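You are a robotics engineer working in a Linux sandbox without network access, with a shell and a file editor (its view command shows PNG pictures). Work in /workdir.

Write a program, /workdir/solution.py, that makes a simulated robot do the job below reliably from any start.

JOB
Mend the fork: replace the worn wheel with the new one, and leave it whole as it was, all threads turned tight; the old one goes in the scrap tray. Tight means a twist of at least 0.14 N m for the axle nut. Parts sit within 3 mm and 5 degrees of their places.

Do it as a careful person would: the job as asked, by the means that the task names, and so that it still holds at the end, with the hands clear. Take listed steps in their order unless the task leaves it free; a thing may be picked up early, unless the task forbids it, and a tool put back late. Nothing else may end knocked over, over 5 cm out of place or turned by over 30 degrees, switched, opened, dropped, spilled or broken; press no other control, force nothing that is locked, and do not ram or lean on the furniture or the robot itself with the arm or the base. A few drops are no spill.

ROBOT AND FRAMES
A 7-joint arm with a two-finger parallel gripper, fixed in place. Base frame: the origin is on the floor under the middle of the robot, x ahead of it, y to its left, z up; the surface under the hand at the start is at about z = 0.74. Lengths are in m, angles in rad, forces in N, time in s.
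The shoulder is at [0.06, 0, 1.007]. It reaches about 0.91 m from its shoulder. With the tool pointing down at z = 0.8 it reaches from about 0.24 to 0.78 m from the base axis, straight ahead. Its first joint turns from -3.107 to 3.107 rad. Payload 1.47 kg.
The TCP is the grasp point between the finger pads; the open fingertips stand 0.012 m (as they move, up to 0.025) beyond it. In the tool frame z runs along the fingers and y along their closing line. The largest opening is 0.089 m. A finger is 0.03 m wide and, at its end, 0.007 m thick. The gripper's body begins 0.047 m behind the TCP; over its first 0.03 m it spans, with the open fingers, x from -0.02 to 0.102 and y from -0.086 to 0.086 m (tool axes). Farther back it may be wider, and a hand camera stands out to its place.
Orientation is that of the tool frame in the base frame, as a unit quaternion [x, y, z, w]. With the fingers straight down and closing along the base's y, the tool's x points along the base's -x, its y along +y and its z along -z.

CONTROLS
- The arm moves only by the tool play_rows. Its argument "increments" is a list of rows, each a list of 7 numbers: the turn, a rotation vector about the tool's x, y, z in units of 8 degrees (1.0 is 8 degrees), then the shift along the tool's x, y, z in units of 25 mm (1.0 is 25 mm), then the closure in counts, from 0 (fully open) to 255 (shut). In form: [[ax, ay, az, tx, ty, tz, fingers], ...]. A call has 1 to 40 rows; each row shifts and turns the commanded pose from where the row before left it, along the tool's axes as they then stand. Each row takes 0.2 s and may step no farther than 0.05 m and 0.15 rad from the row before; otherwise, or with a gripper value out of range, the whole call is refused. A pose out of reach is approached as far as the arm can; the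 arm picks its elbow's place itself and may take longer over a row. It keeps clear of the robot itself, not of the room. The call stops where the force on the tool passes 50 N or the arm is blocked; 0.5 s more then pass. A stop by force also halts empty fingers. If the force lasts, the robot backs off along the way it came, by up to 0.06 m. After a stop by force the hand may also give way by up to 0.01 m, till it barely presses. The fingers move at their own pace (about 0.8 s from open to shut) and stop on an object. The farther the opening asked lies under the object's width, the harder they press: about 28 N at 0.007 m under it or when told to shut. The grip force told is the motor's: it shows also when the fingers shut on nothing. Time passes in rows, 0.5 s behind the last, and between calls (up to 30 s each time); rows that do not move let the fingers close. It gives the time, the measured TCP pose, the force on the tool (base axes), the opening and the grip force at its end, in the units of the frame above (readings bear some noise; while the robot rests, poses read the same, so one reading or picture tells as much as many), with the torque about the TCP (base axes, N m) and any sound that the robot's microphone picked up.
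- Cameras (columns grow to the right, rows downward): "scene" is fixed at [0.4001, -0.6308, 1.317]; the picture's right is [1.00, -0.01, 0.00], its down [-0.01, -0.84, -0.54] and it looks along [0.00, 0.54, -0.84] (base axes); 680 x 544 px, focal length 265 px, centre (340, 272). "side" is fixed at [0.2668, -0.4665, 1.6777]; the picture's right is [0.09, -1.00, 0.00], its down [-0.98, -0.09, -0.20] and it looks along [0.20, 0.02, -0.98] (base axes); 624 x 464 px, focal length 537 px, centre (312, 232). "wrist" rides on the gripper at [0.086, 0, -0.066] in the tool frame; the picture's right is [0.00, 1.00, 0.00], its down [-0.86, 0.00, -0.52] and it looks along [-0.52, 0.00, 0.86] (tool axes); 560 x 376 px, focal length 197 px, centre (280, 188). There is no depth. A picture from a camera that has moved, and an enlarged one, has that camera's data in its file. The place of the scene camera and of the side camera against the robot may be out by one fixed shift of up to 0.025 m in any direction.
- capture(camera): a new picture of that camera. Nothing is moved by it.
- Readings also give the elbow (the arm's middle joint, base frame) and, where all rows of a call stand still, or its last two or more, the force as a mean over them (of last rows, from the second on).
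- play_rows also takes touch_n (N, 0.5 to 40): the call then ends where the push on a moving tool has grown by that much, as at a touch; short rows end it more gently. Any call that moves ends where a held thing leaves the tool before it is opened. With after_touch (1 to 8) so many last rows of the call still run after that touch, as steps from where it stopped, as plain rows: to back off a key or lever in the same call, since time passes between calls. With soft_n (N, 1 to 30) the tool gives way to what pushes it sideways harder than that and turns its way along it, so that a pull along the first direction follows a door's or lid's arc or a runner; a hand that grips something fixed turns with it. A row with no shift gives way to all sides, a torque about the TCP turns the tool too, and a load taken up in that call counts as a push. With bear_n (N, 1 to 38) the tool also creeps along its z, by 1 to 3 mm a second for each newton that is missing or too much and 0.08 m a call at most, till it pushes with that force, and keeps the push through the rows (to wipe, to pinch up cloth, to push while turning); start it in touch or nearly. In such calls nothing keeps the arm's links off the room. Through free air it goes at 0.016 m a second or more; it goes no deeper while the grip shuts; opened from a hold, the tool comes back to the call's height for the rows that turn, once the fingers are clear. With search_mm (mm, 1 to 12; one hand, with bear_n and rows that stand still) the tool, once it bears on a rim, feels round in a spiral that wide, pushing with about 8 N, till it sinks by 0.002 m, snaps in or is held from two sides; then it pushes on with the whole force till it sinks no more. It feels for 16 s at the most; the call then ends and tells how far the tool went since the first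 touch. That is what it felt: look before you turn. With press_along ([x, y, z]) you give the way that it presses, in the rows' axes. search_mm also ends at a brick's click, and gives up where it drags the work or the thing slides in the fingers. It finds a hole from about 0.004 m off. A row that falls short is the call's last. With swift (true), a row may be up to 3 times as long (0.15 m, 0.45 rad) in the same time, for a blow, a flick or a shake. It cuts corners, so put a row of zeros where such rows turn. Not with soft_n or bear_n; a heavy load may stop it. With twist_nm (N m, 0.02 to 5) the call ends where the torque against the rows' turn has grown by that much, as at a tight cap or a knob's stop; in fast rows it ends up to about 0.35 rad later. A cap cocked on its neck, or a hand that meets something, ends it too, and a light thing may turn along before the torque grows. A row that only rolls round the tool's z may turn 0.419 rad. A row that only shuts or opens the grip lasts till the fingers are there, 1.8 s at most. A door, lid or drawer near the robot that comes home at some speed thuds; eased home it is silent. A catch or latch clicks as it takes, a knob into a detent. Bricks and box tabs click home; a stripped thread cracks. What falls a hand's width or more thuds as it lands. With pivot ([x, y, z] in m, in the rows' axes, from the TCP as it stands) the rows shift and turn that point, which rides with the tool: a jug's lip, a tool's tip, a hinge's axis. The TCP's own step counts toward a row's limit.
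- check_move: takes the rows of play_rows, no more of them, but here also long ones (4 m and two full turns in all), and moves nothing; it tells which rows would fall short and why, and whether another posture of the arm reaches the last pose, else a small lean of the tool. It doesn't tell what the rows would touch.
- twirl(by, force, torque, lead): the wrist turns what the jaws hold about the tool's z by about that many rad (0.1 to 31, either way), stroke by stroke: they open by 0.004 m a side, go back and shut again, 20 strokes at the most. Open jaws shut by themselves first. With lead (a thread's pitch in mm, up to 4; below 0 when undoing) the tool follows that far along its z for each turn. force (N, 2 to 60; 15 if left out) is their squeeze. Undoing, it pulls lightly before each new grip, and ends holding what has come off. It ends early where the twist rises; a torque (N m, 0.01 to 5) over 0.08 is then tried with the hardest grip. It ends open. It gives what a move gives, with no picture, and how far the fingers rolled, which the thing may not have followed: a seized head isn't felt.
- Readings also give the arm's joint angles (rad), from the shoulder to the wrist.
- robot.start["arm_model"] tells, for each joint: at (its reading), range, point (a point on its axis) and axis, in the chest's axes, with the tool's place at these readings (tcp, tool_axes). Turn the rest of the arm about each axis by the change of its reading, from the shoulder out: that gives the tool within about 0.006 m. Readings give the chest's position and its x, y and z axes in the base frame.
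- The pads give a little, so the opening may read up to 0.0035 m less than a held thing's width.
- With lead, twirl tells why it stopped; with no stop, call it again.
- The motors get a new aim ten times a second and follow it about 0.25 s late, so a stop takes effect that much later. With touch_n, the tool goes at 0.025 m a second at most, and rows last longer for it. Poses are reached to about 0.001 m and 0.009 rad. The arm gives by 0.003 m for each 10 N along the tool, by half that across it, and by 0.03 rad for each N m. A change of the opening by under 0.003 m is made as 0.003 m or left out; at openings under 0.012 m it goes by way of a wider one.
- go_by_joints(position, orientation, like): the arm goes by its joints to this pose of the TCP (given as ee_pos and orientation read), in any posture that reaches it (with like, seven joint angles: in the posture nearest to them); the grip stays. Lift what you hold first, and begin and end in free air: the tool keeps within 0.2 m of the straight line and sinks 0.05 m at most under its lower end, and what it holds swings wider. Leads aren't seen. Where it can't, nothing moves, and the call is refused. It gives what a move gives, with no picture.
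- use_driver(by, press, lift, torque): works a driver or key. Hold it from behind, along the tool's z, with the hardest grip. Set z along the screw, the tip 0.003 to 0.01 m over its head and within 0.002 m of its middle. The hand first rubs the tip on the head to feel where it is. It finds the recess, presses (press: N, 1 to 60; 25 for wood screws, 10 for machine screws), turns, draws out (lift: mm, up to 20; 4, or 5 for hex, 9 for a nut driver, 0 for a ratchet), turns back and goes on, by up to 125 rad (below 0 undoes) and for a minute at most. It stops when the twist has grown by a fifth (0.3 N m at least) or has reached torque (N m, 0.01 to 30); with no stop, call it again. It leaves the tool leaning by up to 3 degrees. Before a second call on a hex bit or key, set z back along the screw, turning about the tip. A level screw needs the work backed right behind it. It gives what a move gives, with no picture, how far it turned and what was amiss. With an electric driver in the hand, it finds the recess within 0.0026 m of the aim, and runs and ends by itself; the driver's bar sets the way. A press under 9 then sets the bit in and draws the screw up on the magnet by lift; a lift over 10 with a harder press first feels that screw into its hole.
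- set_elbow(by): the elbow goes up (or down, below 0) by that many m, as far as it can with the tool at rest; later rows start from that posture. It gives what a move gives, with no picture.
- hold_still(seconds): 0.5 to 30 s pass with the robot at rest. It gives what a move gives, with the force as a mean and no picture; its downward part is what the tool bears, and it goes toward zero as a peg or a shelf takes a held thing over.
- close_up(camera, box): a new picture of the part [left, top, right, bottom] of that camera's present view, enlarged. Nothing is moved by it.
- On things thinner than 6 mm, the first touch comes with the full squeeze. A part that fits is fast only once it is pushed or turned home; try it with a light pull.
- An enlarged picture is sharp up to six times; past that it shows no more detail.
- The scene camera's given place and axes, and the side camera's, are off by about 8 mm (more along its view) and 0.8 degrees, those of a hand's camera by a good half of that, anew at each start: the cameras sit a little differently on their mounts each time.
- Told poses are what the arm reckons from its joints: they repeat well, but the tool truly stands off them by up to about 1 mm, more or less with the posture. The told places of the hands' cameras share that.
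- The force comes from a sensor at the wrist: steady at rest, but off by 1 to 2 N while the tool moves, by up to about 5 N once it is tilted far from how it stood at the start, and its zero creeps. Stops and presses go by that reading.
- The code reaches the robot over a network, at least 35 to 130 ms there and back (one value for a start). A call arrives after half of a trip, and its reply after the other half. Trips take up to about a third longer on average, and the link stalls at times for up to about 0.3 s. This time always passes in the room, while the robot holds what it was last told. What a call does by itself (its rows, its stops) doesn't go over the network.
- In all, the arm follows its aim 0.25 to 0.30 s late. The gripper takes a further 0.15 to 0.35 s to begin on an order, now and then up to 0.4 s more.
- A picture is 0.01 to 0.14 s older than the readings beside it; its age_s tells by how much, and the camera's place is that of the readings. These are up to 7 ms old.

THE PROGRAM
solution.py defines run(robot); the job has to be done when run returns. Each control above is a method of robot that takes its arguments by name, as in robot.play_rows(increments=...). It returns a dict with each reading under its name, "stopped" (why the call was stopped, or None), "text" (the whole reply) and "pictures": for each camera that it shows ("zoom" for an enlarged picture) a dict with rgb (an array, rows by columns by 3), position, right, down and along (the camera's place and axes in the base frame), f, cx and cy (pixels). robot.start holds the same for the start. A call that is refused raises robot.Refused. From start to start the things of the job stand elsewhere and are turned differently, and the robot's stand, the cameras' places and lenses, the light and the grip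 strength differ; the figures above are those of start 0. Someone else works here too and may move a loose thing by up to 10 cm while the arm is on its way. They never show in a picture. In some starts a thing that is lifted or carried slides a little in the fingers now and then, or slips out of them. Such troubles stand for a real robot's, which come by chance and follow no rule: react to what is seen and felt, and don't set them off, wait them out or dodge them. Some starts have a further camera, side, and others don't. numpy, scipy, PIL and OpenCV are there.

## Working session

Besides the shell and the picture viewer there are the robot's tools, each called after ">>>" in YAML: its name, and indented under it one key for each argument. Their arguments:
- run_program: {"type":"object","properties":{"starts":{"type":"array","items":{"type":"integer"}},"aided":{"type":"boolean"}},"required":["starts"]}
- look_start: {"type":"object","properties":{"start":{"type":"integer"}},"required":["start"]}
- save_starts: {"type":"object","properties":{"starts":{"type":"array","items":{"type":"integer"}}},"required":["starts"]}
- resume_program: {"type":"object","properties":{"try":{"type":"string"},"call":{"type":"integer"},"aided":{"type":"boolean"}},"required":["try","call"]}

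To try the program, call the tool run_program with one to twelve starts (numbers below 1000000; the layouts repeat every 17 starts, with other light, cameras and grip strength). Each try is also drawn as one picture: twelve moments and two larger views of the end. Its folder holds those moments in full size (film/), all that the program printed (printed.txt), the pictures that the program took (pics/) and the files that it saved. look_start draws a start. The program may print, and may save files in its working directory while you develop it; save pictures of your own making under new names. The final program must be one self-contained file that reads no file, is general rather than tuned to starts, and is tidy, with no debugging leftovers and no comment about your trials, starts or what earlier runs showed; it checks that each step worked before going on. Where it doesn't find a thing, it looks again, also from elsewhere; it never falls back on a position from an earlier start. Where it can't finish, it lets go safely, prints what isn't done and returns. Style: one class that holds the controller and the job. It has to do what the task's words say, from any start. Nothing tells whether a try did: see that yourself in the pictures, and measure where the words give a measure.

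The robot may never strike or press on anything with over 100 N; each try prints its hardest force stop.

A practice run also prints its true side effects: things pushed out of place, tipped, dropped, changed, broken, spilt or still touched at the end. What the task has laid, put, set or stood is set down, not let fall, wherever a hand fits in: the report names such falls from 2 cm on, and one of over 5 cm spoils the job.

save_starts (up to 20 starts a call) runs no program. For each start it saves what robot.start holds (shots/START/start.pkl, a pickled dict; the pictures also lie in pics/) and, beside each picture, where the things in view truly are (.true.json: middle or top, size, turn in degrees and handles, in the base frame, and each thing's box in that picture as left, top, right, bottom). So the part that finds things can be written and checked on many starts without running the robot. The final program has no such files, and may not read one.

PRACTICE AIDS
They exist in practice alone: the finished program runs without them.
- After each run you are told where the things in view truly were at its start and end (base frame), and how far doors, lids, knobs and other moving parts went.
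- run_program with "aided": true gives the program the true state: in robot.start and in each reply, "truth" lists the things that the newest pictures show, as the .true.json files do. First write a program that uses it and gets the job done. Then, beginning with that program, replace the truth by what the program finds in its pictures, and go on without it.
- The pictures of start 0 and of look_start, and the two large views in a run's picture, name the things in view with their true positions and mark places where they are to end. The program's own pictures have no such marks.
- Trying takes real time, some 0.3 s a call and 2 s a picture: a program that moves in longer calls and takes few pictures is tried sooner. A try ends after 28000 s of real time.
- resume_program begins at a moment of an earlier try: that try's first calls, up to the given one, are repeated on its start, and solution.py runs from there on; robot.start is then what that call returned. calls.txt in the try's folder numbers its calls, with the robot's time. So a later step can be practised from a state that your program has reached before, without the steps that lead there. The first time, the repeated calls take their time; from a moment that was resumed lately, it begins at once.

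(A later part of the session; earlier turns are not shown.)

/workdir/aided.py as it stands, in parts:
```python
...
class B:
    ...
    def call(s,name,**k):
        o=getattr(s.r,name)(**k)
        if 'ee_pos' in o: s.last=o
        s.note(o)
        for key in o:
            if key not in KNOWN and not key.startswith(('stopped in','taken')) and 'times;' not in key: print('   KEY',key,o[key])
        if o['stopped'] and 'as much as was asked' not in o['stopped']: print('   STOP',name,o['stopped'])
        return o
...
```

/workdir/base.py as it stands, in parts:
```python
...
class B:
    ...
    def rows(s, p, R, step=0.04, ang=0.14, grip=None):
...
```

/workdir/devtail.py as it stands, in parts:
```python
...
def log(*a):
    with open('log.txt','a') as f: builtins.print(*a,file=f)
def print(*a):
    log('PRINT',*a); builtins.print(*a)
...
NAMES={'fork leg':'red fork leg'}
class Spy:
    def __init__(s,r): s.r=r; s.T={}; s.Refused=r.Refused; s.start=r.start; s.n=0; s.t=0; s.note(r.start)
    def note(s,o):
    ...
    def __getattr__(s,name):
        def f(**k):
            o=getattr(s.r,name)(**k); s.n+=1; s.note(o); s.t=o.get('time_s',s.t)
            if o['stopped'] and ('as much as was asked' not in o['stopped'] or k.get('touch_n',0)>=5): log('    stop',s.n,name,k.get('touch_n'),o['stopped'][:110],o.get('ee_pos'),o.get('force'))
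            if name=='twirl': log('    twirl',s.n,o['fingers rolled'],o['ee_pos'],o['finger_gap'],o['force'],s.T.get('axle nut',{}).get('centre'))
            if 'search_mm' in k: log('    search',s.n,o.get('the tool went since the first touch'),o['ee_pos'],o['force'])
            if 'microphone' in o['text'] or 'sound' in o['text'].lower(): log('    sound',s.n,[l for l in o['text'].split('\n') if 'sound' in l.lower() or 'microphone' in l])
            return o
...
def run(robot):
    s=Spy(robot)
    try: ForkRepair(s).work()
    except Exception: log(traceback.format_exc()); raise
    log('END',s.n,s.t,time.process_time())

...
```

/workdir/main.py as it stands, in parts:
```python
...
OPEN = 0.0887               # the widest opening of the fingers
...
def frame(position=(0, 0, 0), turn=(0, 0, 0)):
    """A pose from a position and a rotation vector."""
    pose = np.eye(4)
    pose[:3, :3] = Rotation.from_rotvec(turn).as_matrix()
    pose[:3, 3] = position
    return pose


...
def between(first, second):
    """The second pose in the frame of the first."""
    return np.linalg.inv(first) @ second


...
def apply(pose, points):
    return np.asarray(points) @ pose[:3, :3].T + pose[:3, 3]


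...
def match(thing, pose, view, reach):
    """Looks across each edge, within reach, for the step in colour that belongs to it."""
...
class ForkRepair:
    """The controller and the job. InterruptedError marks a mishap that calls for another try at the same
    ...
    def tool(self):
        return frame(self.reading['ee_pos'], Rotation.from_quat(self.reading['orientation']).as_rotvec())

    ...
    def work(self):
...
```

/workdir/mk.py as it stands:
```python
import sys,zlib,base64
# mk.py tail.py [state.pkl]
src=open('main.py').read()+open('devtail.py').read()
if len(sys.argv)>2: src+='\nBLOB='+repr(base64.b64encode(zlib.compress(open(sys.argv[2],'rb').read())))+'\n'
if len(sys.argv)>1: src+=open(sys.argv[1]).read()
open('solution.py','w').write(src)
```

>>> run_program:
  starts: [3,6,24,32,50,51,52,53,54,55,56,57]
  aided: true

```text
start 3: the program ran to its end; ended at 608 s after 184 calls; force stops 0; side effects: none; picture: runs/022_start3/film.png
truly, at the start (base frame, m): new wheel middle [0.198, 0.596, 0.757], turned -54.0 degrees; red fork leg middle [0.342, 0.52, 0.812], turned 0.0 degrees; axle nut middle [0.32, 0.52, 0.824], turned 0.0 degrees; worn wheel middle [0.32, 0.52, 0.789], turned 0.0 degrees; scrap tray top [0.548, 0.499, 0.744], turned -18.0 degrees; roller shaft middle [-0.23, 0.51, 0.83], turned 0.0 degrees; belt pulley middle [-0.115, 0.425, 0.748], turned 0.0 degrees; shaft nut middle [-0.035, 0.41, 0.747], turned 0.0 degrees; roller bearing middle [-0.03, 0.495, 0.744], turned 161.0 degrees; orange star wheel middle [-0.105, 0.545, 0.747], turned 92.0 degrees; green intake wheel middle [-0.36, 0.56, 0.75], turned 46.0 degrees
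truly, at the end (base frame, m): new wheel middle [0.32, 0.52, 0.789], turned -60.0 degrees; red fork leg middle [0.342, 0.52, 0.812], turned 0.0 degrees; axle nut middle [0.32, 0.52, 0.824], turned -5.0 degrees; worn wheel middle [0.55, 0.499, 0.761], turned 12.0 degrees; scrap tray top [0.549, 0.5, 0.744], turned -18.0 degrees; scrap tray middle [0.549, 0.5, 0.754], turned -18.0 degrees; fork leaflet middle [0.382, 0.839, 0.873], turned 3.0 degrees
Trying again: the fork leg slipped out of the fingers.
Done: the new wheel is fitted, the nut is home and tight, and the worn wheel lies in the tray.

start 6: the program ran to its end; ended at 597 s after 170 calls; force stops 0; side effects: none; picture: runs/022_start6/film.png
truly, at the start (base frame, m): new wheel middle [-0.001, 0.675, 0.757], turned -151.0 degrees; red fork leg middle [0.142, 0.62, 0.812], turned 0.0 degrees; axle nut middle [0.12, 0.62, 0.824], turned 0.0 degrees; worn wheel middle [0.12, 0.62, 0.789], turned 0.0 degrees; scrap tray top [0.307, 0.663, 0.744], turned 19.0 degrees; shaft nut middle [-0.235, 0.51, 0.747], turned 0.0 degrees; roller bearing middle [-0.23, 0.595, 0.744], turned 161.0 degrees
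truly, at the end (base frame, m): new wheel middle [0.12, 0.62, 0.789], turned -157.0 degrees; red fork leg middle [0.142, 0.62, 0.812], turned 0.0 degrees; axle nut middle [0.12, 0.62, 0.824], turned -21.0 degrees; worn wheel middle [0.309, 0.662, 0.761], turned -131.0 degrees; scrap tray top [0.307, 0.663, 0.744], turned 19.0 degrees; scrap tray middle [0.307, 0.663, 0.754], turned 19.0 degrees; fork leaflet middle [0.185, 0.912, 0.873], turned 10.0 degrees
Done: the new wheel is fitted, the nut is home and tight, and the worn wheel lies in the tray.

start 24: the program ran to its end; ended at 619 s after 184 calls; force stops 0; side effects: none; picture: runs/022_start24/film.png
truly, at the start (base frame, m): new wheel middle [0.37, 0.482, 0.757], turned -19.0 degrees; red fork leg middle [0.52, 0.458, 0.812], turned -90.0 degrees; axle nut middle [0.52, 0.48, 0.824], turned -90.0 degrees; worn wheel middle [0.52, 0.48, 0.789], turned -90.0 degrees; scrap tray top [0.524, 0.275, 0.744], turned -116.0 degrees; scrap tray middle [0.524, 0.275, 0.754], turned -116.0 degrees
truly, at the end (base frame, m): new wheel middle [0.52, 0.48, 0.789], turned -101.0 degrees; red fork leg middle [0.52, 0.458, 0.812], turned -90.0 degrees; axle nut middle [0.52, 0.48, 0.824], turned -99.0 degrees; worn wheel middle [0.523, 0.275, 0.761], turned 94.0 degrees; scrap tray top [0.524, 0.275, 0.744], turned -116.0 degrees; scrap tray middle [0.524, 0.275, 0.754], turned -116.0 degrees; fork leaflet middle [0.783, 0.464, 0.873], turned -91.0 degrees
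Trying again: the axle nut slipped out of the fingers.
Done: the new wheel is fitted, the nut is home and tight, and the worn wheel lies in the tray.

start 32: the program ran to its end; ended at 607 s after 169 calls; force stops 0; side effects: none; picture: runs/022_start32/film.png
truly, at the start (base frame, m): new wheel middle [0.385, 0.55, 0.757], turned -145.0 degrees; red fork leg middle [0.47, 0.408, 0.812], turned -90.0 degrees; axle nut middle [0.47, 0.43, 0.824], turned -90.0 degrees; worn wheel middle [0.47, 0.43, 0.789], turned -90.0 degrees; scrap tray top [0.461, 0.241, 0.744], turned -103.0 degrees
truly, at the end (base frame, m): new wheel middle [0.47, 0.43, 0.789], turned 151.0 degrees; red fork leg middle [0.47, 0.408, 0.812], turned -90.0 degrees; axle nut middle [0.47, 0.43, 0.824], turned -97.0 degrees; worn wheel middle [0.46, 0.241, 0.761], turned 108.0 degrees; scrap tray top [0.461, 0.241, 0.744], turned -103.0 degrees; scrap tray middle [0.461, 0.241, 0.754], turned -103.0 degrees; fork leaflet middle [0.709, 0.308, 0.873], turned -104.0 degrees
Done: the new wheel is fitted, the nut is home and tight, and the worn wheel lies in the tray.

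start 50: the program ran to its end; ended at 719 s after 189 calls; force stops 0; side effects: none; picture: runs/022_start50/film.png
truly, at the start (base frame, m): new wheel middle [0.498, -0.221, 0.757], turned -77.0 degrees; red fork leg middle [0.47, -0.392, 0.812], turned -90.0 degrees; axle nut middle [0.47, -0.37, 0.824], turned -90.0 degrees; worn wheel middle [0.47, -0.37, 0.789], turned -90.0 degrees; scrap tray top [0.334, -0.513, 0.744], turned -62.0 degrees; scrap tray middle [0.334, -0.513, 0.754], turned -62.0 degrees
truly, at the end (base frame, m): new wheel middle [0.47, -0.37, 0.789], turned 10.0 degrees; red fork leg middle [0.471, -0.392, 0.812], turned -90.0 degrees; axle nut middle [0.47, -0.37, 0.824], turned -10.0 degrees; worn wheel middle [0.333, -0.513, 0.761], turned -92.0 degrees; scrap tray top [0.334, -0.513, 0.744], turned -62.0 degrees; scrap tray middle [0.334, -0.513, 0.754], turned -62.0 degrees; fork leaflet middle [0.727, -0.444, 0.873], turned -108.0 degrees
Trying again: the axle nut slipped out of the fingers.
Done: the new wheel is fitted, the nut is home and tight, and the worn wheel lies in the tray.

start 51: the program ran to its end; ended at 732 s after 206 calls; force stops 0; side effects: none; picture: runs/022_start51/film.png
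truly, at the start (base frame, m): new wheel middle [0.554, -0.235, 0.757], turned -13.0 degrees; red fork leg middle [0.47, -0.392, 0.812], turned -90.0 degrees; axle nut middle [0.47, -0.37, 0.824], turned -90.0 degrees; worn wheel middle [0.47, -0.37, 0.789], turned -90.0 degrees; scrap tray top [0.435, -0.581, 0.744], turned -68.0 degrees; roller bearing middle [0.445, -0.02, 0.744], turned 71.0 degrees; shaft nut middle [0.36, -0.015, 0.747], turned -90.0 degrees; orange star wheel middle [0.495, 0.055, 0.747], turned 2.0 degrees; belt pulley middle [0.375, 0.065, 0.748], turned -90.0 degrees; roller shaft middle [0.46, 0.18, 0.83], turned -90.0 degrees
truly, at the end (base frame, m): new wheel middle [0.47, -0.37, 0.789], turned 72.0 degrees; red fork leg middle [0.47, -0.392, 0.812], turned -90.0 degrees; axle nut middle [0.47, -0.37, 0.824], turned -113.0 degrees; worn wheel middle [0.436, -0.581, 0.761], turned -98.0 degrees; scrap tray top [0.436, -0.581, 0.744], turned -68.0 degrees; scrap tray middle [0.436, -0.581, 0.754], turned -68.0 degrees; fork leaflet middle [0.803, -0.428, 0.873], turned -85.0 degrees
Done: the new wheel is fitted, the nut is home and tight, and the worn wheel lies in the tray.

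start 52: the program ran to its end; ended at 693 s after 177 calls; force stops 0; side effects: none; picture: runs/022_start52/film.png
truly, at the start (base frame, m): new wheel middle [0.366, -0.179, 0.757], turned 135.0 degrees; red fork leg middle [0.47, -0.392, 0.812], turned -90.0 degrees; axle nut middle [0.47, -0.37, 0.824], turned -90.0 degrees; worn wheel middle [0.47, -0.37, 0.789], turned -90.0 degrees; scrap tray top [0.336, -0.537, 0.744], turned -101.0 degrees; scrap tray middle [0.336, -0.537, 0.754], turned -101.0 degrees
truly, at the end (base frame, m): new wheel middle [0.47, -0.37, 0.789], turned -73.0 degrees; red fork leg middle [0.47, -0.392, 0.812], turned -90.0 degrees; axle nut middle [0.47, -0.37, 0.824], turned -146.0 degrees; worn wheel middle [0.335, -0.539, 0.761], turned -131.0 degrees; scrap tray top [0.336, -0.537, 0.744], turned -101.0 degrees; scrap tray middle [0.336, -0.537, 0.754], turned -101.0 degrees
Done: the new wheel is fitted, the nut is home and tight, and the worn wheel lies in the tray.

start 53: the program ran to its end; ended at 608 s after 172 calls; force stops 0; side effects: none; picture: runs/022_start53/film.png
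truly, at the start (base frame, m): new wheel middle [0.267, 0.523, 0.757], turned 92.0 degrees; red fork leg middle [0.397, 0.409, 0.812], turned -45.0 degrees; axle nut middle [0.382, 0.424, 0.824], turned -45.0 degrees; worn wheel middle [0.382, 0.424, 0.789], turned -45.0 degrees; scrap tray top [0.49, 0.231, 0.744], turned -48.0 degrees; shaft nut middle [0.053, 0.598, 0.747], turned -45.0 degrees; roller bearing middle [0.117, 0.654, 0.744], turned 116.0 degrees; belt pulley middle [0.007, 0.665, 0.748], turned -45.0 degrees; orange star wheel middle [0.099, 0.742, 0.747], turned 47.0 degrees
truly, at the end (base frame, m): new wheel middle [0.381, 0.424, 0.789], turned -171.0 degrees; red fork leg middle [0.398, 0.408, 0.812], turned -45.0 degrees; axle nut middle [0.382, 0.424, 0.824], turned -61.0 degrees; worn wheel middle [0.493, 0.229, 0.761], turned -18.0 degrees; scrap tray top [0.491, 0.231, 0.744], turned -48.0 degrees; scrap tray middle [0.491, 0.231, 0.754], turned -48.0 degrees; fork leaflet middle [0.581, 0.513, 0.873], turned -46.0 degrees
Done: the new wheel is fitted, the nut is home and tight, and the worn wheel lies in the tray.

start 54: the program ran to its end; ended at 583 s after 173 calls; force stops 0; side effects: none; picture: runs/022_start54/film.png
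truly, at the start (base frame, m): new wheel middle [0.198, 0.596, 0.757], turned -54.0 degrees; red fork leg middle [0.342, 0.52, 0.812], turned 0.0 degrees; axle nut middle [0.32, 0.52, 0.824], turned 0.0 degrees; worn wheel middle [0.32, 0.52, 0.789], turned 0.0 degrees; scrap tray top [0.548, 0.499, 0.744], turned -18.0 degrees; roller bearing middle [-0.03, 0.495, 0.744], turned 161.0 degrees; orange star wheel middle [-0.105, 0.545, 0.747], turned 92.0 degrees
truly, at the end (base frame, m): new wheel middle [0.32, 0.52, 0.789], turned -56.0 degrees; red fork leg middle [0.342, 0.52, 0.812], turned 0.0 degrees; axle nut middle [0.32, 0.52, 0.824], turned -7.0 degrees; worn wheel middle [0.549, 0.499, 0.761], turned 12.0 degrees; scrap tray top [0.548, 0.499, 0.744], turned -18.0 degrees; scrap tray middle [0.548, 0.499, 0.754], turned -18.0 degrees; fork leaflet middle [0.382, 0.839, 0.873], turned 3.0 degrees
Done: the new wheel is fitted, the nut is home and tight, and the worn wheel lies in the tray.

start 55: the program ran to its end; ended at 735 s after 259 calls; force stops 0; side effects: none; picture: runs/022_start55/film.png
truly, at the start (base frame, m): new wheel middle [0.105, 0.603, 0.757], turned 10.0 degrees; red fork leg middle [0.242, 0.52, 0.812], turned 0.0 degrees; axle nut middle [0.22, 0.52, 0.824], turned 0.0 degrees; worn wheel middle [0.22, 0.52, 0.789], turned 0.0 degrees; scrap tray top [0.397, 0.478, 0.744], turned -5.0 degrees; scrap tray middle [0.397, 0.478, 0.754], turned -5.0 degrees
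truly, at the end (base frame, m): new wheel middle [0.22, 0.52, 0.789], turned 9.0 degrees; red fork leg middle [0.242, 0.52, 0.812], turned 0.0 degrees; axle nut middle [0.22, 0.52, 0.824], turned 95.0 degrees; worn wheel middle [0.398, 0.478, 0.761], turned 142.0 degrees; scrap tray top [0.397, 0.478, 0.744], turned -5.0 degrees; scrap tray middle [0.397, 0.478, 0.754], turned -5.0 degrees; fork leaflet middle [0.344, 0.788, 0.873], turned -8.0 degrees
Trying again: the worn wheel slipped out of the fingers.
Trying again: the axle nut slipped out of the fingers.
Done: the new wheel is fitted, the nut is home and tight, and the worn wheel lies in the tray.

start 56: the program ran to its end; ended at 652 s after 173 calls; force stops 0; side effects: none; picture: runs/022_start56/film.png
truly, at the start (base frame, m): new wheel middle [0.226, 0.336, 0.757], turned -55.0 degrees; red fork leg middle [0.442, 0.52, 0.812], turned 0.0 degrees; axle nut middle [0.42, 0.52, 0.824], turned 0.0 degrees; worn wheel middle [0.42, 0.52, 0.789], turned 0.0 degrees; scrap tray top [0.648, 0.471, 0.744], turned 8.0 degrees; roller shaft middle [-0.13, 0.51, 0.83], turned 0.0 degrees; belt pulley middle [-0.015, 0.425, 0.748], turned 0.0 degrees; orange star wheel middle [-0.005, 0.545, 0.747], turned 92.0 degrees; roller bearing middle [0.07, 0.495, 0.744], turned 161.0 degrees; shaft nut middle [0.065, 0.41, 0.747], turned 0.0 degrees; green intake wheel middle [-0.26, 0.56, 0.75], turned 46.0 degrees; roller leaflet middle [-0.13, 0.799, 0.873], turned 0.0 degrees
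truly, at the end (base frame, m): new wheel middle [0.421, 0.52, 0.789], turned 82.0 degrees; red fork leg middle [0.442, 0.52, 0.812], turned 0.0 degrees; axle nut middle [0.42, 0.52, 0.824], turned -42.0 degrees; worn wheel middle [0.651, 0.472, 0.761], turned -22.0 degrees; scrap tray top [0.648, 0.471, 0.744], turned 8.0 degrees; scrap tray middle [0.648, 0.471, 0.754], turned 8.0 degrees; fork leaflet middle [0.491, 0.814, 0.873], turned 11.0 degrees
Done: the new wheel is fitted, the nut is home and tight, and the worn wheel lies in the tray.

start 57: the program ran to its end; ended at 599 s after 169 calls; force stops 0; side effects: none; picture: runs/022_start57/film.png
truly, at the start (base frame, m): new wheel middle [-0.001, 0.675, 0.757], turned -151.0 degrees; red fork leg middle [0.142, 0.62, 0.812], turned 0.0 degrees; axle nut middle [0.12, 0.62, 0.824], turned 0.0 degrees; worn wheel middle [0.12, 0.62, 0.789], turned 0.0 degrees; scrap tray top [0.307, 0.663, 0.744], turned 19.0 degrees
truly, at the end (base frame, m): new wheel middle [0.121, 0.62, 0.789], turned -147.0 degrees; red fork leg middle [0.143, 0.62, 0.812], turned 0.0 degrees; axle nut middle [0.12, 0.62, 0.824], turned -9.0 degrees; worn wheel middle [0.308, 0.662, 0.761], turned -131.0 degrees; scrap tray top [0.307, 0.662, 0.744], turned 19.0 degrees; scrap tray middle [0.307, 0.662, 0.754], turned 19.0 degrees; fork leaflet middle [0.185, 0.912, 0.873], turned 10.0 degrees
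Done: the new wheel is fitted, the nut is home and tight, and the worn wheel lies in the tray.
```

```bash
cd /workdir && cat runs/022_start55/log.txt | cut -c1-170 | sed -n '10,200p'
```

```text
    twirl 21 -13.98 [0.2202, 0.52, 0.8479] 0.0388 [-0.3, -0.3, 0.0] [0.22, 0.52, 0.827]
    twirl 23 -12.566 [0.2202, 0.52, 0.849] 0.0388 [-0.4, 0.0, 0.4] [0.22, 0.52, 0.829]
    stop 25 twirl None it has come off its thread and is still held [0.2202, 0.5196, 0.8574] [-0.5, 0.3, 0.0]
    twirl 25 -12.566 [0.2202, 0.5196, 0.8574] 0.0258 [-0.5, 0.3, 0.0] [0.22, 0.52, 0.837]
== 25 238s transfer axle nut park
  parking_pose 25 [-110.  -15.    0.] y180.0 t0.0 cpu0.4
  inhand 28 q0.95 [ 0.1  0.3 -0.7] t0.2 0.0255 F [-0.8, 0.0, -0.5] err [ 0.6  0.4 -0.3] true tilt 1
  inhand 30 q0.96 [ 0.7  0.5 -0.8] t0.4 0.0255 F [-0.8, 0.3, -0.3] err [ 1.1  0.3 -1.2] true tilt 1
  lower 31 -0.8 off [-0.6  0.5] [-0.7, 0.0, 0.6]
== 33 252s transfer fork leg park
  measure 36 fork leg q0.88 [ 0.7 -0.2 67. ] y-0.0 t0.0 err [ 0.8 -0.5 -0. ] true tilt 1
  choose_grasp 36 [24.7 -0.2 93.7] y180.0 t180.0 0.0360 cpu0.0
  measure 41 fork leg q0.93 [-0.2  0.  66.7] y0.1 t0.0 err [-0.1 -0.2 -0.3] true tilt 1
  measure 43 fork leg q0.94 [-0.1 -0.  66.8] y0.0 t0.0 err [ 0.  -0.3 -0.2] true tilt 1
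  inhand 45 q0.93 [ 0.4 -0.2  0.2] t0.7 0.036 F [-0.4, 0.2, 0.2] err [-0.1  0.4 -0.3] true tilt 1
  parking_pose 46 [ -29.4 -120.1    0. ] y-0.2 t0.0 cpu0.3
  inhand 48 q0.98 [ 0.4 -0.3 -0.2] t0.7 0.036 F [-0.5, 0.1, -0.4] err [-0.3  0.  -0.9] true tilt 0
  inhand 50 q0.99 [ 0.6 -0.1 -0.5] t0.8 0.036 F [-1.1, 0.1, -0.6] err [ 0.3  0.3 -0.2] true tilt 0
  lower 51 -0.4 off [-0.1  0.6] [-0.2, 0.0, 0.6]
== 53 277s transfer worn wheel scrap
  measure 56 worn wheel q0.84 [-0.2  0.  31.8] y0.0 t0.0 err [-0.1 -0.1  0.3] true tilt 0
  choose_grasp 56 [-0.2  0.  52.7] y180.0 t180.0 0.0756 cpu0.0
  measure 61 worn wheel q0.80 [-0.2 -0.3 31.5] y0.0 t0.0 err [-0.1 -0.4 -0. ] true tilt 0
  measure 63 worn wheel q0.76 [-0.4  0.  31.6] y0.0 t0.0 err [-0.3 -0.1  0.1] true tilt 0
  inhand 65 q0.75 [-0.3 -0.2  0.7] t0.5 0.0755 F [-0.9, 0.4, 0.0] err [-0.4 -0.4  0.2] true tilt 1
    stop 66 play_rows 15 stopped in row 13: the held thing left the tool; the commanded pose is now the measured one [0.2193, 0.5199, 0.8522] [-0.3, 0.3, 0.6]
PRINT Trying again: the worn wheel slipped out of the fingers.
  measure 73 worn wheel q0.83 [ 0.6 -0.4 31.7] y0.3 t0.0 err [-0.3 -0.5  0.2] true tilt 0
  spot 73 [ 0.6 -0.4 31.7] y0.3 t0.0 cpu10.1
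  choose_grasp 73 [ 0.6 -0.4 52.6] y180.0 t180.0 0.0756 cpu0.0
  measure 78 worn wheel q0.82 [ 0.3 -0.4 31.8] y0.3 t0.0 err [-0.6 -0.5  0.3] true tilt 0
  measure 80 worn wheel q0.76 [ 0.  -0.6 31.7] y0.3 t0.0 err [-0.9 -0.8  0.2] true tilt 0
  inhand 82 q0.75 [ 0.8 -0.1 -0.1] t0.5 0.0755 F [-0.4, 0.2, 0.4] err [-1.1 -0.5  0.2] true tilt 0
  measure 86 scrap tray q0.71 [177. -41.   0.] y175.1 t0.0 err [-0.1 -0.2  0. ] true tilt 0
  inhand 89 q0.84 [ 0.9  0.9 -3.7] t0.4 0.0755 F [-0.8, 0.4, -1.5] err [-0.1 -0.9  0.4] true tilt 1
  inhand 91 q0.85 [ 1.   0.9 -3.3] t0.3 0.0755 F [-0.9, 0.4, -1.5] err [ 0.3 -0.7 -0.2] true tilt 1
  measure 92 scrap tray q0.61 [177.1 -41.7  -0. ] y175.0 t0.0 err [-0.1 -0.9  0. ] true tilt 0
  lower 93 1.0 off [-1.  -0.2] [-0.4, 0.3, -1.4]
  measure 98 scrap tray q0.96 [177.8 -41.5   0.2] y174.7 t0.0 err [ 0.7 -0.7  0.2] true tilt 0
  measure 100 worn wheel q0.98 [178.3 -41.1   4.1] y145.2 t0.0 err [ 0.2 -0.3  0.6] true tilt 0
  is_scrapped 100 True cpu0.1
== 100 347s transfer new wheel mount
  measure 103 new wheel q0.98 [-115.4   82.     0. ] y0.3 t0.0 err [ 0.2 -0.4  0.5] true tilt 0
  choose_grasp 103 [-115.4   82.    20.9] y-179.5 t180.0 0.0756 cpu0.1
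  measure 108 new wheel q0.91 [-115.6   82.4    0.2] y0.3 t0.0 err [ 0.  -0.1  0.7] true tilt 0
  measure 110 new wheel q0.83 [-116.3   82.2    0.1] y0.3 t0.0 err [-0.7 -0.3  0.6] true tilt 0
  inhand 112 q0.84 [ 0.2 -0.3  0.6] t0.1 0.0755 F [-0.6, -0.3, 0.6] err [-0.7 -0.2 -0.4] true tilt 0
  inhand 115 q0.84 [-0.2 -0.5  0.6] t0.4 0.0755 F [-1.0, -0.2, -1.7] err [-0.3 -0.4  0.4] true tilt 0
  inhand 117 q0.84 [ 0.1 -0.3  0.5] t0.2 0.0755 F [-0.6, 0.1, -1.4] err [-0.9 -0.1  0.1] true tilt 0
    stop 119 play_rows 6 stopped in row 33: the force on the tool changed by as much as was asked; the commanded pose now lies on the r [0.2201, 0.52, 0.7918] [-1.1, -0.4
  lower 119 0.4 off [-0.2 -0.1] [-1.1, -0.4, 0.1]
  measure 122 new wheel q0.86 [ 0.5 -0.3 31.5] y0.0 t0.0 err [ 0.6 -0.4 -0. ] true tilt 0
== 122 381s transfer fork leg mount
  measure 125 fork leg q0.97 [ -28.7 -119.7    0. ] y-0.3 t0.0 err [ 0.7  0.1 -0. ] true tilt 0
  choose_grasp 125 [  -4.7 -119.8   26.7] y179.7 t180.0 0.0360 cpu0.0
  measure 130 fork leg q0.99 [ -29.6 -120.     0. ] y-0.3 t0.0 err [-0.2 -0.3  0. ] true tilt 0
  measure 132 fork leg q0.99 [ -29.4 -119.8    0. ] y-0.3 t0.0 err [-0.  0.  0.] true tilt 0
  inhand 134 q0.98 [-0.2 -0.4 -0.7] t0.5 0.036 F [-0.8, 0.3, 0.0] err [ 0.1  0.4 -0.5] true tilt 0
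  inhand 137 q0.99 [ 1.2 -0.7 -3.7] t2.5 0.036 F [-0.9, 0.2, -1.0] err [-0.7 -0.6  0. ] true tilt 2
  inhand 139 q1.00 [ 1.  -0.2 -3.9] t2.7 0.036 F [-1.0, 0.0, -1.1] err [-0.1  0.4 -0.5] true tilt 0
    stop 141 play_rows 6 stopped in row 16: the force on the tool changed by as much as was asked; the commanded pose now lies on the r [0.2447, 0.5202, 0.8371] [-0.7, 0.
  lower 141 -0.6 off [-0.2  0.4] [-0.7, 0.3, 0.2]
  measure 144 fork leg q0.90 [-0.5  0.2 67.2] y0.1 t0.0 err [-0.4 -0.   0.2] true tilt 1
== 144 409s transfer axle nut screw_on
  measure 147 axle nut q0.91 [-109.8  -15.1    0.3] y-179.8 t0.0 err [ 0.2  0.5 -0.2] true tilt 0
  choose_grasp 147 [-109.8  -15.1   27.6] y179.3 t180.0 0.0257 cpu0.1
  measure 152 axle nut q1.00 [-110.3  -15.1    0.2] y-179.8 t0.0 err [-0.3  0.5 -0.3] true tilt 0
  measure 154 axle nut q1.00 [-110.3  -15.2    0.1] y-179.8 t0.0 err [-0.3  0.3 -0.4] true tilt 0
  inhand 156 q0.99 [ 0.6  0.4 -1.2] t0.5 0.0255 F [-0.8, 0.2, 0.3] err [ 0.2 -0.5 -1. ] true tilt 0
    stop 158 play_rows None stopped in row 3: the held thing left the tool; the commanded pose is now the measured one [0.1895, 0.5159, 0.876] [-1.1, 0.1, 0.2]
PRINT Trying again: the axle nut slipped out of the fingers.
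  measure 163 axle nut q0.87 [-68.2 -46.3  13. ] y0.3 t180.0 err [-0.4 -0.  -0.5] true tilt 180
  spot 163 [-68.2 -46.3  13. ] y0.3 t180.0 cpu3.1
  choose_grasp 163 [-73.1 -46.5  29.8] y-177.2 t168.8 0.0257 cpu0.1
  measure 168 axle nut q0.96 [-68.6 -46.5  13. ] y0.3 t180.0 err [-0.8 -0.3 -0.5] true tilt 180
  measure 170 axle nut q0.99 [-69.2 -46.7  13.2] y0.3 t180.0 err [-1.4 -0.4 -0.3] true tilt 180
  inhand 172 q0.96 [-5.1  0.2 44. ] t168.7 0.0255 F [-1.1, 0.2, -0.2] err [-0.6 -0.5 -0.7] true tilt 180
  parking_pose 174 [-100.7  -90.8   19.1] y-44.4 t102.1 cpu4.0
  inhand 177 q0.95 [-5.5 -0.4 43.4] t168.6 0.0255 F [-1.0, 0.3, -0.3] err [0.4 0.1 0.4] true tilt 102
  inhand 179 q0.98 [-5.5 -0.1 43.8] t168.7 0.0255 F [-1.3, 0.7, -0.2] err [-0.1  0.4 -0.5] true tilt 102
  lower 180 -2.1 off [ 2.1 -0.8] [-0.8, 1.0, 0.7]
  measure 193 axle nut q0.64 [-87.8 -89.9  14.8] y-156.9 t90.0 err [-0.7  0.4  1.8] true tilt 90
  spot 193 [-87.8 -89.9  14.8] y-156.9 t90.0 cpu3.8
  choose_grasp 193 [-98.1 -80.9  37. ] y110.1 t161.3 0.0257 cpu0.1
  measure 198 axle nut q0.96 [-86.8 -89.4  13. ] y-156.2 t90.0 err [0.2 0.9 0. ] true tilt 90
  measure 200 axle nut q0.88 [-87.1 -89.7  13. ] y-155.9 t90.0 err [-0.2  0.7 -0. ] true tilt 90
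  inhand 202 q0.88 [-22.1  -6.   14.1] t78.6 0.0255 F [-0.7, 0.3, -0.1] err [-0.1  0.4 -0.3] true tilt 90
  parking_pose 203 [  39.6 -130.5    6.6] y106.6 t12.5 cpu3.8
  inhand 206 q0.92 [-21.7  -6.6  13.6] t78.5 0.0255 F [-1.2, 0.8, -0.6] err [ 0.7 -0.2 -1.3] true tilt 12
  inhand 208 q0.96 [-21.6  -6.1  13.7] t78.4 0.0255 F [-0.6, 1.0, -0.1] err [ 0.4 -0.5 -1.1] true tilt 13
  lower 209 -0.8 off [ 0.6 -0.1] [-1.1, -0.2, 0.9]
  measure 219 axle nut q0.96 [  39.7 -131.5    0.1] y-179.7 t0.0 err [-0.   0.2 -0.4] true tilt 0
  spot 219 [  39.7 -131.5    0.1] y-179.7 t0.0 cpu3.7
  choose_grasp 219 [  39.7 -131.5   27.4] y-162.7 t180.0 0.0257 cpu0.1
  measure 224 axle nut q0.97 [  38.7 -131.9    0.3] y-179.7 t0.0 err [-1.  -0.3 -0.2] true tilt 0
  measure 226 axle nut q1.00 [  38.7 -132.1    0.4] y-179.7 t0.0 err [-1.  -0.5 -0.1] true tilt 0
  inhand 228 q0.99 [ 0.7  0.2 -0.6] t0.4 0.0255 F [-0.9, -0.2, 0.2] err [-0.5 -0.4 -0.3] true tilt 0
  inhand 231 q0.94 [ 0.4  0.1 -0.8] t0.6 0.0255 F [-0.8, 0.2, -0.6] err [-1.3  0.4  0.7] true tilt 0
  inhand 233 q0.99 [ 0.4 -0.1 -0.8] t0.6 0.0255 F [-0.9, 0.0, -0.3] err [-0.8 -0.1 -0. ] true tilt 0
    stop 235 play_rows 6 stopped in row 8: the force on the tool changed by as much as was asked; the commanded pose now lies on the ro [0.2193, 0.52, 0.8532] [-1.0, 0.0,
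  lower 235 0.9 off [0.4 0. ] [-1.0, 0.0, 0.7]
    twirl 237 20.595 [0.22, 0.5196, 0.8496] 0.0388 [-0.5, -0.2, 0.1] [0.22, 0.52, 0.827]
    twirl 239 15.533 [0.2203, 0.5204, 0.8455] 0.0388 [-0.7, -0.1, -0.1] [0.22, 0.52, 0.824]
    stop 241 twirl None the twist at the wrist rose to the torque asked for [0.2197, 0.52, 0.8458] [-1.1, -0.1, 0.6]
    twirl 241 1.117 [0.2197, 0.52, 0.8458] 0.0388 [-1.1, -0.1, 0.6] [0.22, 0.52, 0.824]
  twist_of_nut 247 0.2600 cpu0.0
  feel_nut 252 0.0000 cpu0.0
== 252 727s finish 
  measure 256 scrap tray q0.95 [176.5 -41.1  -0. ] y174.8 t0.0 err [-0.7 -0.3  0. ] true tilt 0
  measure 258 worn wheel q0.98 [178.2 -40.9   4.2] y145.2 t0.0 err [ 0.1 -0.1  0.7] true tilt 0
  is_scrapped 258 True cpu0.1
PRINT Done: the new wheel is fitted, the nut is home and tight, and the worn wheel lies in the tray.
END 259 734.6 44.18502728
```

```bash
cd /workdir && cat runs/022_start51/log.txt | cut -c1-170 | sed -n '10,200p' | grep -v "inhand.*q0.[789]"
```

```text
    twirl 21 -13.09 [0.4701, -0.3701, 0.8476] 0.0389 [-0.2, 0.2, 0.1] [0.47, -0.37, 0.826]
    twirl 23 -12.566 [0.4704, -0.3708, 0.8504] 0.0389 [-0.1, 0.3, 0.0] [0.47, -0.37, 0.829]
    twirl 25 -12.566 [0.4701, -0.3701, 0.8516] 0.0389 [0.0, 0.0, 0.0] [0.47, -0.37, 0.831]
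    stop 27 twirl None it has come off its thread and is still held [0.4701, -0.3704, 0.8577] [0.1, 0.5, -0.7]
    twirl 27 -6.248 [0.4701, -0.3704, 0.8577] 0.0255 [0.1, 0.5, -0.7] [0.47, -0.37, 0.837]
== 27 314s transfer axle nut park
  parking_pose 27 [-110.  -15.   -0.] y-180.0 t0.0 cpu0.3
  lower 33 -0.8 off [-1.  -0.3] [0.0, 0.6, 0.4]
== 35 330s transfer fork leg park
  measure 38 fork leg q0.85 [ 0.1 -0.4 67.4] y0.0 t0.0 err [0.3 0.9 0.8] true tilt 1
  choose_grasp 38 [24.1 -0.3 94.1] y-180.0 t180.0 0.0360 cpu0.0
  measure 43 fork leg q0.88 [-0.2 -0.2 66.8] y0.0 t0.0 err [0.  1.1 0.2] true tilt 1
  measure 45 fork leg q0.88 [ 0.  -0.1 66.9] y-0.0 t0.0 err [0.2 1.1 0.3] true tilt 1
  parking_pose 48 [ -29.8 -119.2   -0. ] y0.0 t0.0 cpu0.3
  lower 53 -0.7 off [-0.4  0.6] [0.2, 0.1, 0.1]
== 55 355s transfer worn wheel scrap
  measure 58 worn wheel q0.81 [ 0.3  0.1 31.6] y0.0 t0.0 err [0.5 1.2 0.5] true tilt 0
  choose_grasp 58 [ 0.3  0.1 52.5] y-180.0 t180.0 0.0756 cpu0.0
  measure 63 worn wheel q0.81 [ 0.2 -0.1 31.7] y0.0 t0.0 err [0.3 1.  0.6] true tilt 0
  measure 65 worn wheel q0.74 [-0.3 -0.1 31.7] y0.0 t0.0 err [-0.1  1.1  0.6] true tilt 0
  measure 71 scrap tray q0.70 [210.8 -36.    0.4] y-157.7 t0.0 err [0.1 1.1 0.8] true tilt 0
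  measure 77 scrap tray q0.58 [210.6 -35.9   0.2] y-157.7 t0.0 err [0.  1.3 0.6] true tilt 0
  lower 78 0.4 off [-0.  1.] [0.3, 0.3, 0.1]
  measure 83 scrap tray q1.00 [211.2 -35.6   0.5] y-157.7 t0.0 err [0.5 0.5 0.9] true tilt 0
  measure 85 worn wheel q0.99 [211.6 -35.    4.2] y-7.9 t0.0 err [0.9 1.2 1.1] true tilt 0
  is_scrapped 85 True cpu0.1
== 85 390s transfer new wheel mount
  measure 87 new wheel q0.99 [-134.8   84.4   -0. ] y89.7 t0.0 err [0.  0.9 0.9] true tilt 0
  choose_grasp 87 [-134.8   84.4   20.9] y94.4 t180.0 0.0756 cpu0.1
  measure 92 new wheel q0.90 [-134.4   84.5   -0. ] y89.7 t0.0 err [0.4 1.  0.9] true tilt 0
  measure 94 new wheel q0.82 [-134.4   84.6    0.1] y89.7 t0.0 err [0.4 1.1 1. ] true tilt 0
    stop 103 play_rows 6 stopped in row 7: the force on the tool changed by as much as was asked; the commanded pose now lies on the ro [0.4702, -0.3702, 0.844] [0.2, 0.4
  lower 103 52.3 off [-0.   0.1] [0.2, 0.4, -1.7]
    stop 104 play_rows None stopped in row 15: it sank and bears again, or is held from two sides; the commanded pose is now the measured  [0.4705, -0.3693, 0.7924] [0.0,
    search 104 [-0.0001, 0.0009, 0.0] [0.4705, -0.3693, 0.7924] [0.0, 0.5, -0.1]
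  measure 108 new wheel q0.86 [ 0.   0.2 31.7] y0.0 t0.0 err [0.2 1.4 0.6] true tilt 0
== 108 431s transfer fork leg mount
  measure 111 fork leg q0.96 [ -29.6 -119.     0. ] y0.2 t0.0 err [1.2 1.2 0.4] true tilt 0
  choose_grasp 111 [  -5.6 -118.9   26.7] y-179.8 t180.0 0.0360 cpu0.0
  measure 116 fork leg q0.02 None 
  measure 120 fork leg q0.02 None 
  measure 123 fork leg q1.00 [-75.4 -90.4   0. ] y-7.5 t0.0 err [1.  1.6 0.4] true tilt 0
  spot 123 [-75.4 -90.4   0. ] y-7.5 t0.0 cpu0.3
  choose_grasp 123 [-53.6 -93.3  17.6] y-97.5 t180.0 0.0796 cpu0.0
  measure 128 fork leg q1.00 [-76.1 -90.7   0. ] y-7.7 t0.0 err [0.4 1.2 0.4] true tilt 0
  measure 130 fork leg q1.00 [-76.3 -91.    0. ] y-7.7 t0.0 err [0.1 0.9 0.4] true tilt 0
  inhand 132 q1.00 [-1.4 -0.7  8.2] t0.4 0.0795 F [0.1, 0.4, 2.0] err [-0.1  1.1 -0.2] true tilt 0
  parking_pose 133 [  -5.9 -127.4   -0. ] y-89.6 t0.0 cpu0.4
  lower 139 -0.0 off [-1.1  0.1] [0.3, 0.5, 0.0]
  measure 144 fork leg q0.98 [  -5.3 -126.6    0. ] y-89.3 t0.0 err [0.9 1.5 0.4] true tilt 0
  choose_grasp 144 [  -5.  -150.6   26.7] y-89.3 t180.0 0.0360 cpu0.0
  measure 149 fork leg q0.99 [  -6.  -126.9    0. ] y-89.2 t0.0 err [0.3 1.2 0.4] true tilt 0
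  measure 151 fork leg q0.99 [  -6.1 -126.9    0. ] y-89.3 t0.0 err [0.1 1.2 0.4] true tilt 0
    stop 160 play_rows 6 stopped in row 17: the force on the tool changed by as much as was asked; the commanded pose now lies on the r [0.4709, -0.3945, 0.8334] [-0.1, 1
  lower 160 -0.7 off [0.5 0. ] [-0.1, 1.1, 0.8]
  measure 163 fork leg q0.80 [ 0.9  0.2 67.5] y-0.0 t0.0 err [1.1 1.4 0.9] true tilt 1
== 163 526s transfer axle nut screw_on
  measure 166 axle nut q0.93 [-109.1  -15.1   -0. ] y-179.8 t0.0 err [ 1.2  1.5 -0.1] true tilt 0
  choose_grasp 166 [-109.1  -15.1   27.3] y-178.2 t180.0 0.0257 cpu0.1
  measure 171 axle nut q0.98 [-109.8  -14.9    0.1] y-179.8 t0.0 err [0.5 1.7 0. ] true tilt 0
  measure 173 axle nut q1.00 [-110.   -14.9   -0. ] y-179.8 t0.0 err [ 0.3  1.7 -0.1] true tilt 0
    stop 182 play_rows 6 stopped in row 7: the force on the tool changed by as much as was asked; the commanded pose now lies on the ro [0.4704, -0.3696, 0.8524] [0.2, 0.
  lower 182 -0.1 off [-0.4  0.3] [0.2, 0.4, 0.2]
    twirl 184 21.118 [0.4698, -0.3704, 0.8483] 0.0392 [0.5, 0.4, -0.1] [0.47, -0.37, 0.827]
    twirl 186 15.882 [0.4703, -0.3702, 0.8451] 0.0392 [0.3, 0.5, 0.0] [0.47, -0.37, 0.824]
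    stop 188 twirl None the twist at the wrist rose to the torque asked for [0.4706, -0.371, 0.8444] [0.2, 0.5, 0.0]
    twirl 188 0.367 [0.4706, -0.371, 0.8444] 0.0392 [0.2, 0.5, 0.0] [0.47, -0.37, 0.824]
  twist_of_nut 194 0.2300 cpu0.0
  feel_nut 199 0.0001 cpu0.0
== 199 725s finish 
  measure 203 scrap tray q1.00 [211.2 -36.    0. ] y-157.7 t0.0 err [0.5 0.2 0.4] true tilt 0
  measure 205 worn wheel q0.99 [211.7 -35.    4.2] y-7.9 t0.0 err [1.1 1.2 1.1] true tilt 0
  is_scrapped 205 True cpu0.1
PRINT Done: the new wheel is fitted, the nut is home and tight, and the worn wheel lies in the tray.
END 206 732.2 15.345243041
```

View /workdir/runs/022_start55/film.png

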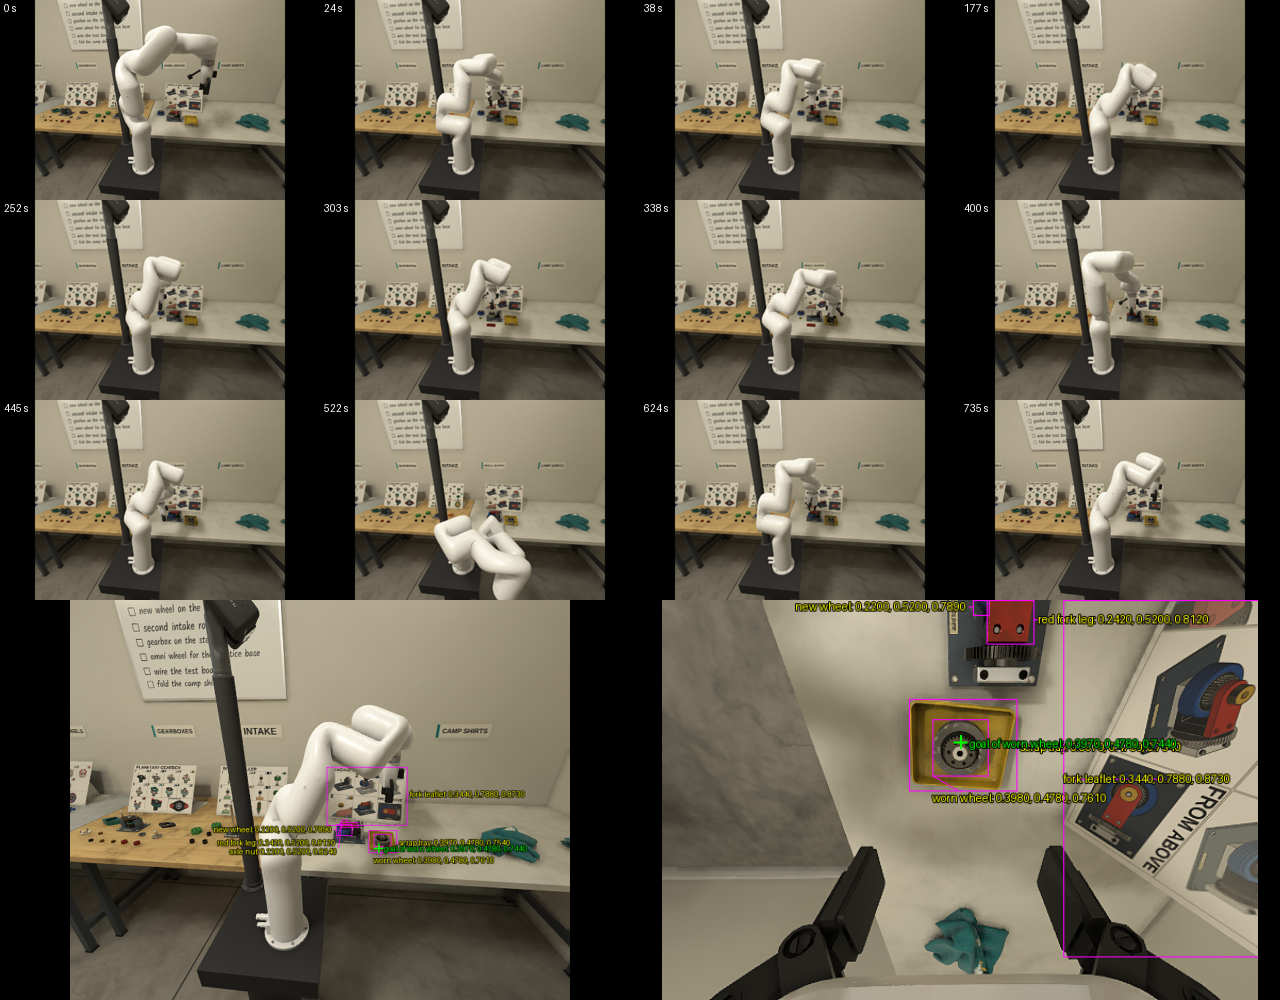

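```bash
cd /workdir && ls; ls my | head -50; cat runs/022_start55/printed.txt; ls runs/022_start55 runs/022_start55/film
```

```text
aided.py
ba.py
ba2.py
ba3.py
ba4.py
base.py
dat.py
dev.py
devtail.py
e1.py
e2.py
e3.py
e4.py
e5.py
e6.py
e7.py
e8.py
exp1.py
exp2.py
exp3.py
exp4.py
kv.py
main.py
main_v1.py
mk.py
mont.py
my
pics
runs
shots
solution.py
start0
t1.py
t2.py
t3.py
t4.py
t5.py
t6.py
t7.py
t8.py
vis.py
cal.pkl
calall.png
m.png
m2.png
overall.png
s19a.png
s19b.png
s19c.png
scene_a.png
scene_b.png
scenes.png
side_a.png
side_b.png
t.png
wrist_a.png
wrist_b.png
wrists.png
Trying again: the worn wheel slipped out of the fingers.
Trying again: the axle nut slipped out of the fingers.
Done: the new wheel is fitted, the nut is home and tight, and the worn wheel lies in the tray.
runs/022_start55:
calls.txt
film
film.png
log.txt
pics
printed.txt
room.png
solution.py

runs/022_start55/film:
00_0s.png
01_24s.png
02_38s.png
03_177s.png
04_252s.png
05_303s.png
06_338s.png
07_400s.png
08_445s.png
09_522s.png
10_624s.png
11_735s.png
```

View /workdir/runs/022_start55/film/09_522s.png

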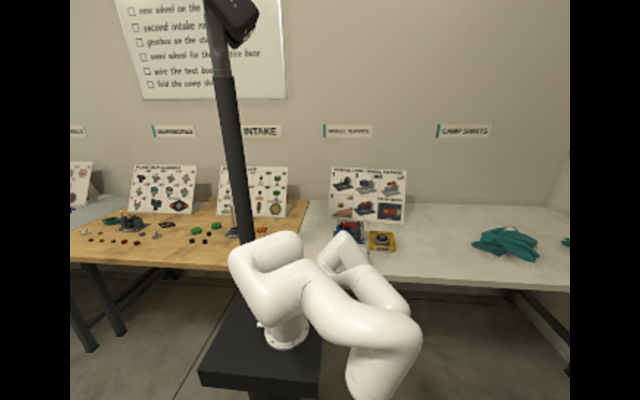

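```bash
cd /workdir && sed -n '172,225p' runs/022_start55/calls.txt | cut -c1-200
```

```text
172 445.0 s close_up
173 451.4 s play_rows
174 452.1 s play_rows
175 458.3 s play_rows
176 460.7 s play_rows
177 460.7 s close_up
178 466.7 s play_rows
179 466.8 s close_up
180 469.2 s play_rows
181 470.1 s play_rows
182 471.3 s play_rows
183 473.6 s play_rows
184 475.2 s play_rows
185 476.0 s play_rows
186 478.5 s play_rows
187 480.4 s play_rows
188 480.5 s capture
189 483.8 s close_up
190 484.0 s close_up
191 484.2 s close_up
192 484.4 s close_up
193 484.6 s close_up
194 485.5 s play_rows
195 488.4 s play_rows
196 489.2 s play_rows
197 493.0 s play_rows
198 493.0 s close_up
199 494.8 s play_rows
200 494.9 s close_up
201 497.1 s play_rows
202 497.2 s close_up
203 503.2 s play_rows
204 508.8 s play_rows
205 511.9 s play_rows
206 512.0 s close_up
207 518.1 s play_rows
208 518.2 s close_up
209 520.5 s play_rows
210 522.1 s play_rows
211 523.2 s play_rows
212 525.7 s play_rows
213 527.3 s play_rows
214 528.1 s play_rows
215 530.4 s play_rows
216 533.4 s play_rows
217 533.5 s capture
218 537.0 s close_up
219 537.2 s close_up
220 538.1 s play_rows
221 539.2 s play_rows
222 540.0 s play_rows
223 544.4 s play_rows
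224 544.4 s close_up
225 545.9 s play_rows
```

```bash
cd /workdir && cat > chaos.py <<'EOF'

# ---- practice harness: lets go of the held part at random moments, to exercise the recovery code
import random
P_DROP, MAX_DROPS, ONLY = 0.16, 3, None
class Dropper(Spy):
    def play_rows(s, **k):
        j=s.j; rows=k['increments']; call=Spy.__getattr__(s,'play_rows')
        if j.held and len(rows)>2 and 'bear_n' not in k and s.drops<MAX_DROPS and (ONLY is None or j.held.name in ONLY) and s.rng.random()<P_DROP and (j.tool[2,3]>j.table+0.1 or np.sum(np.array(rows)[:,5])<-1):
            n=s.rng.randrange(1,len(rows)); c=int(max(0,255*(1-(j.width+0.02)/OPEN)))
            z=j.tool[2,3]-0.025*np.sum(np.array(rows)[:n,5])
            if z>j.table+0.07:
                s.drops+=1
                o=call(**dict(k,increments=rows[:n]+[r[:6]+[c] for r in rows[n:n+3]]))
                call(increments=[[0,0,0,0,0,0,c]]*3)
                o=call(increments=[[0,0,0,0,0,0,min(255,j.closure+12)]])
                t=s.T.get(NAMES.get(j.held.name,j.held.name))
                log('DROP',s.n,j.held.name,'from',between(j.fork,frame(o['ee_pos']))[:3,3]*1000,'to',apply(np.linalg.inv(j.fork),t['centre'])*1000,'tilt',t['tilt'])
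                o['stopped']='dropped'
                return o
        return call(**k)
def run(robot):
    s=Dropper(robot); s.drops=0; s.rng=random.Random(int(robot.start['pictures']['wrist']['rgb'].sum())); s.j=ForkRepair(s)
    try: s.j.work()
    except Exception: log(traceback.format_exc()); raise
    log('END',s.n,s.t,time.process_time(),'elbow',s.low)
EOF
python - <<'EOF'
s=open('devtail.py').read()
s=s.replace("s.n=0; s.t=0;","s.n=0; s.t=0; s.low=9;")
s=s.replace("            if name=='twirl':","            if 'elbow' in o:\n                s.low=min(s.low,o['elbow'][2])\n                if o['elbow'][2]<0.95: log('    elbow',s.n,o['elbow'])\n            if name=='twirl':")
s=s.replace("log('END',s.n,s.t,time.process_time())","log('END',s.n,s.t,time.process_time(),'elbow',s.low)")
open('devtail.py','w').write(s)
EOF
cat > lg.py <<'EOF'
import sys,glob,re
# lg.py runprefix : compact story of each run
for d in sorted(glob.glob(f'runs/{sys.argv[1]}*')):
    L=open(d+'/log.txt').read().split('\n'); print('#',d[5:])
    for l in L:
        if re.match(r'DROP|PRINT (?!Done)|END|Traceback|\w*Error|  spot',l) or ('stop' in l and not re.search('asked|come off|sank|left the',l)) or 'elbow' in l and 'END' not in l and False: print('  ',l[:150])
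EOF
python mk.py chaos.py
```

```text
(no output)
```

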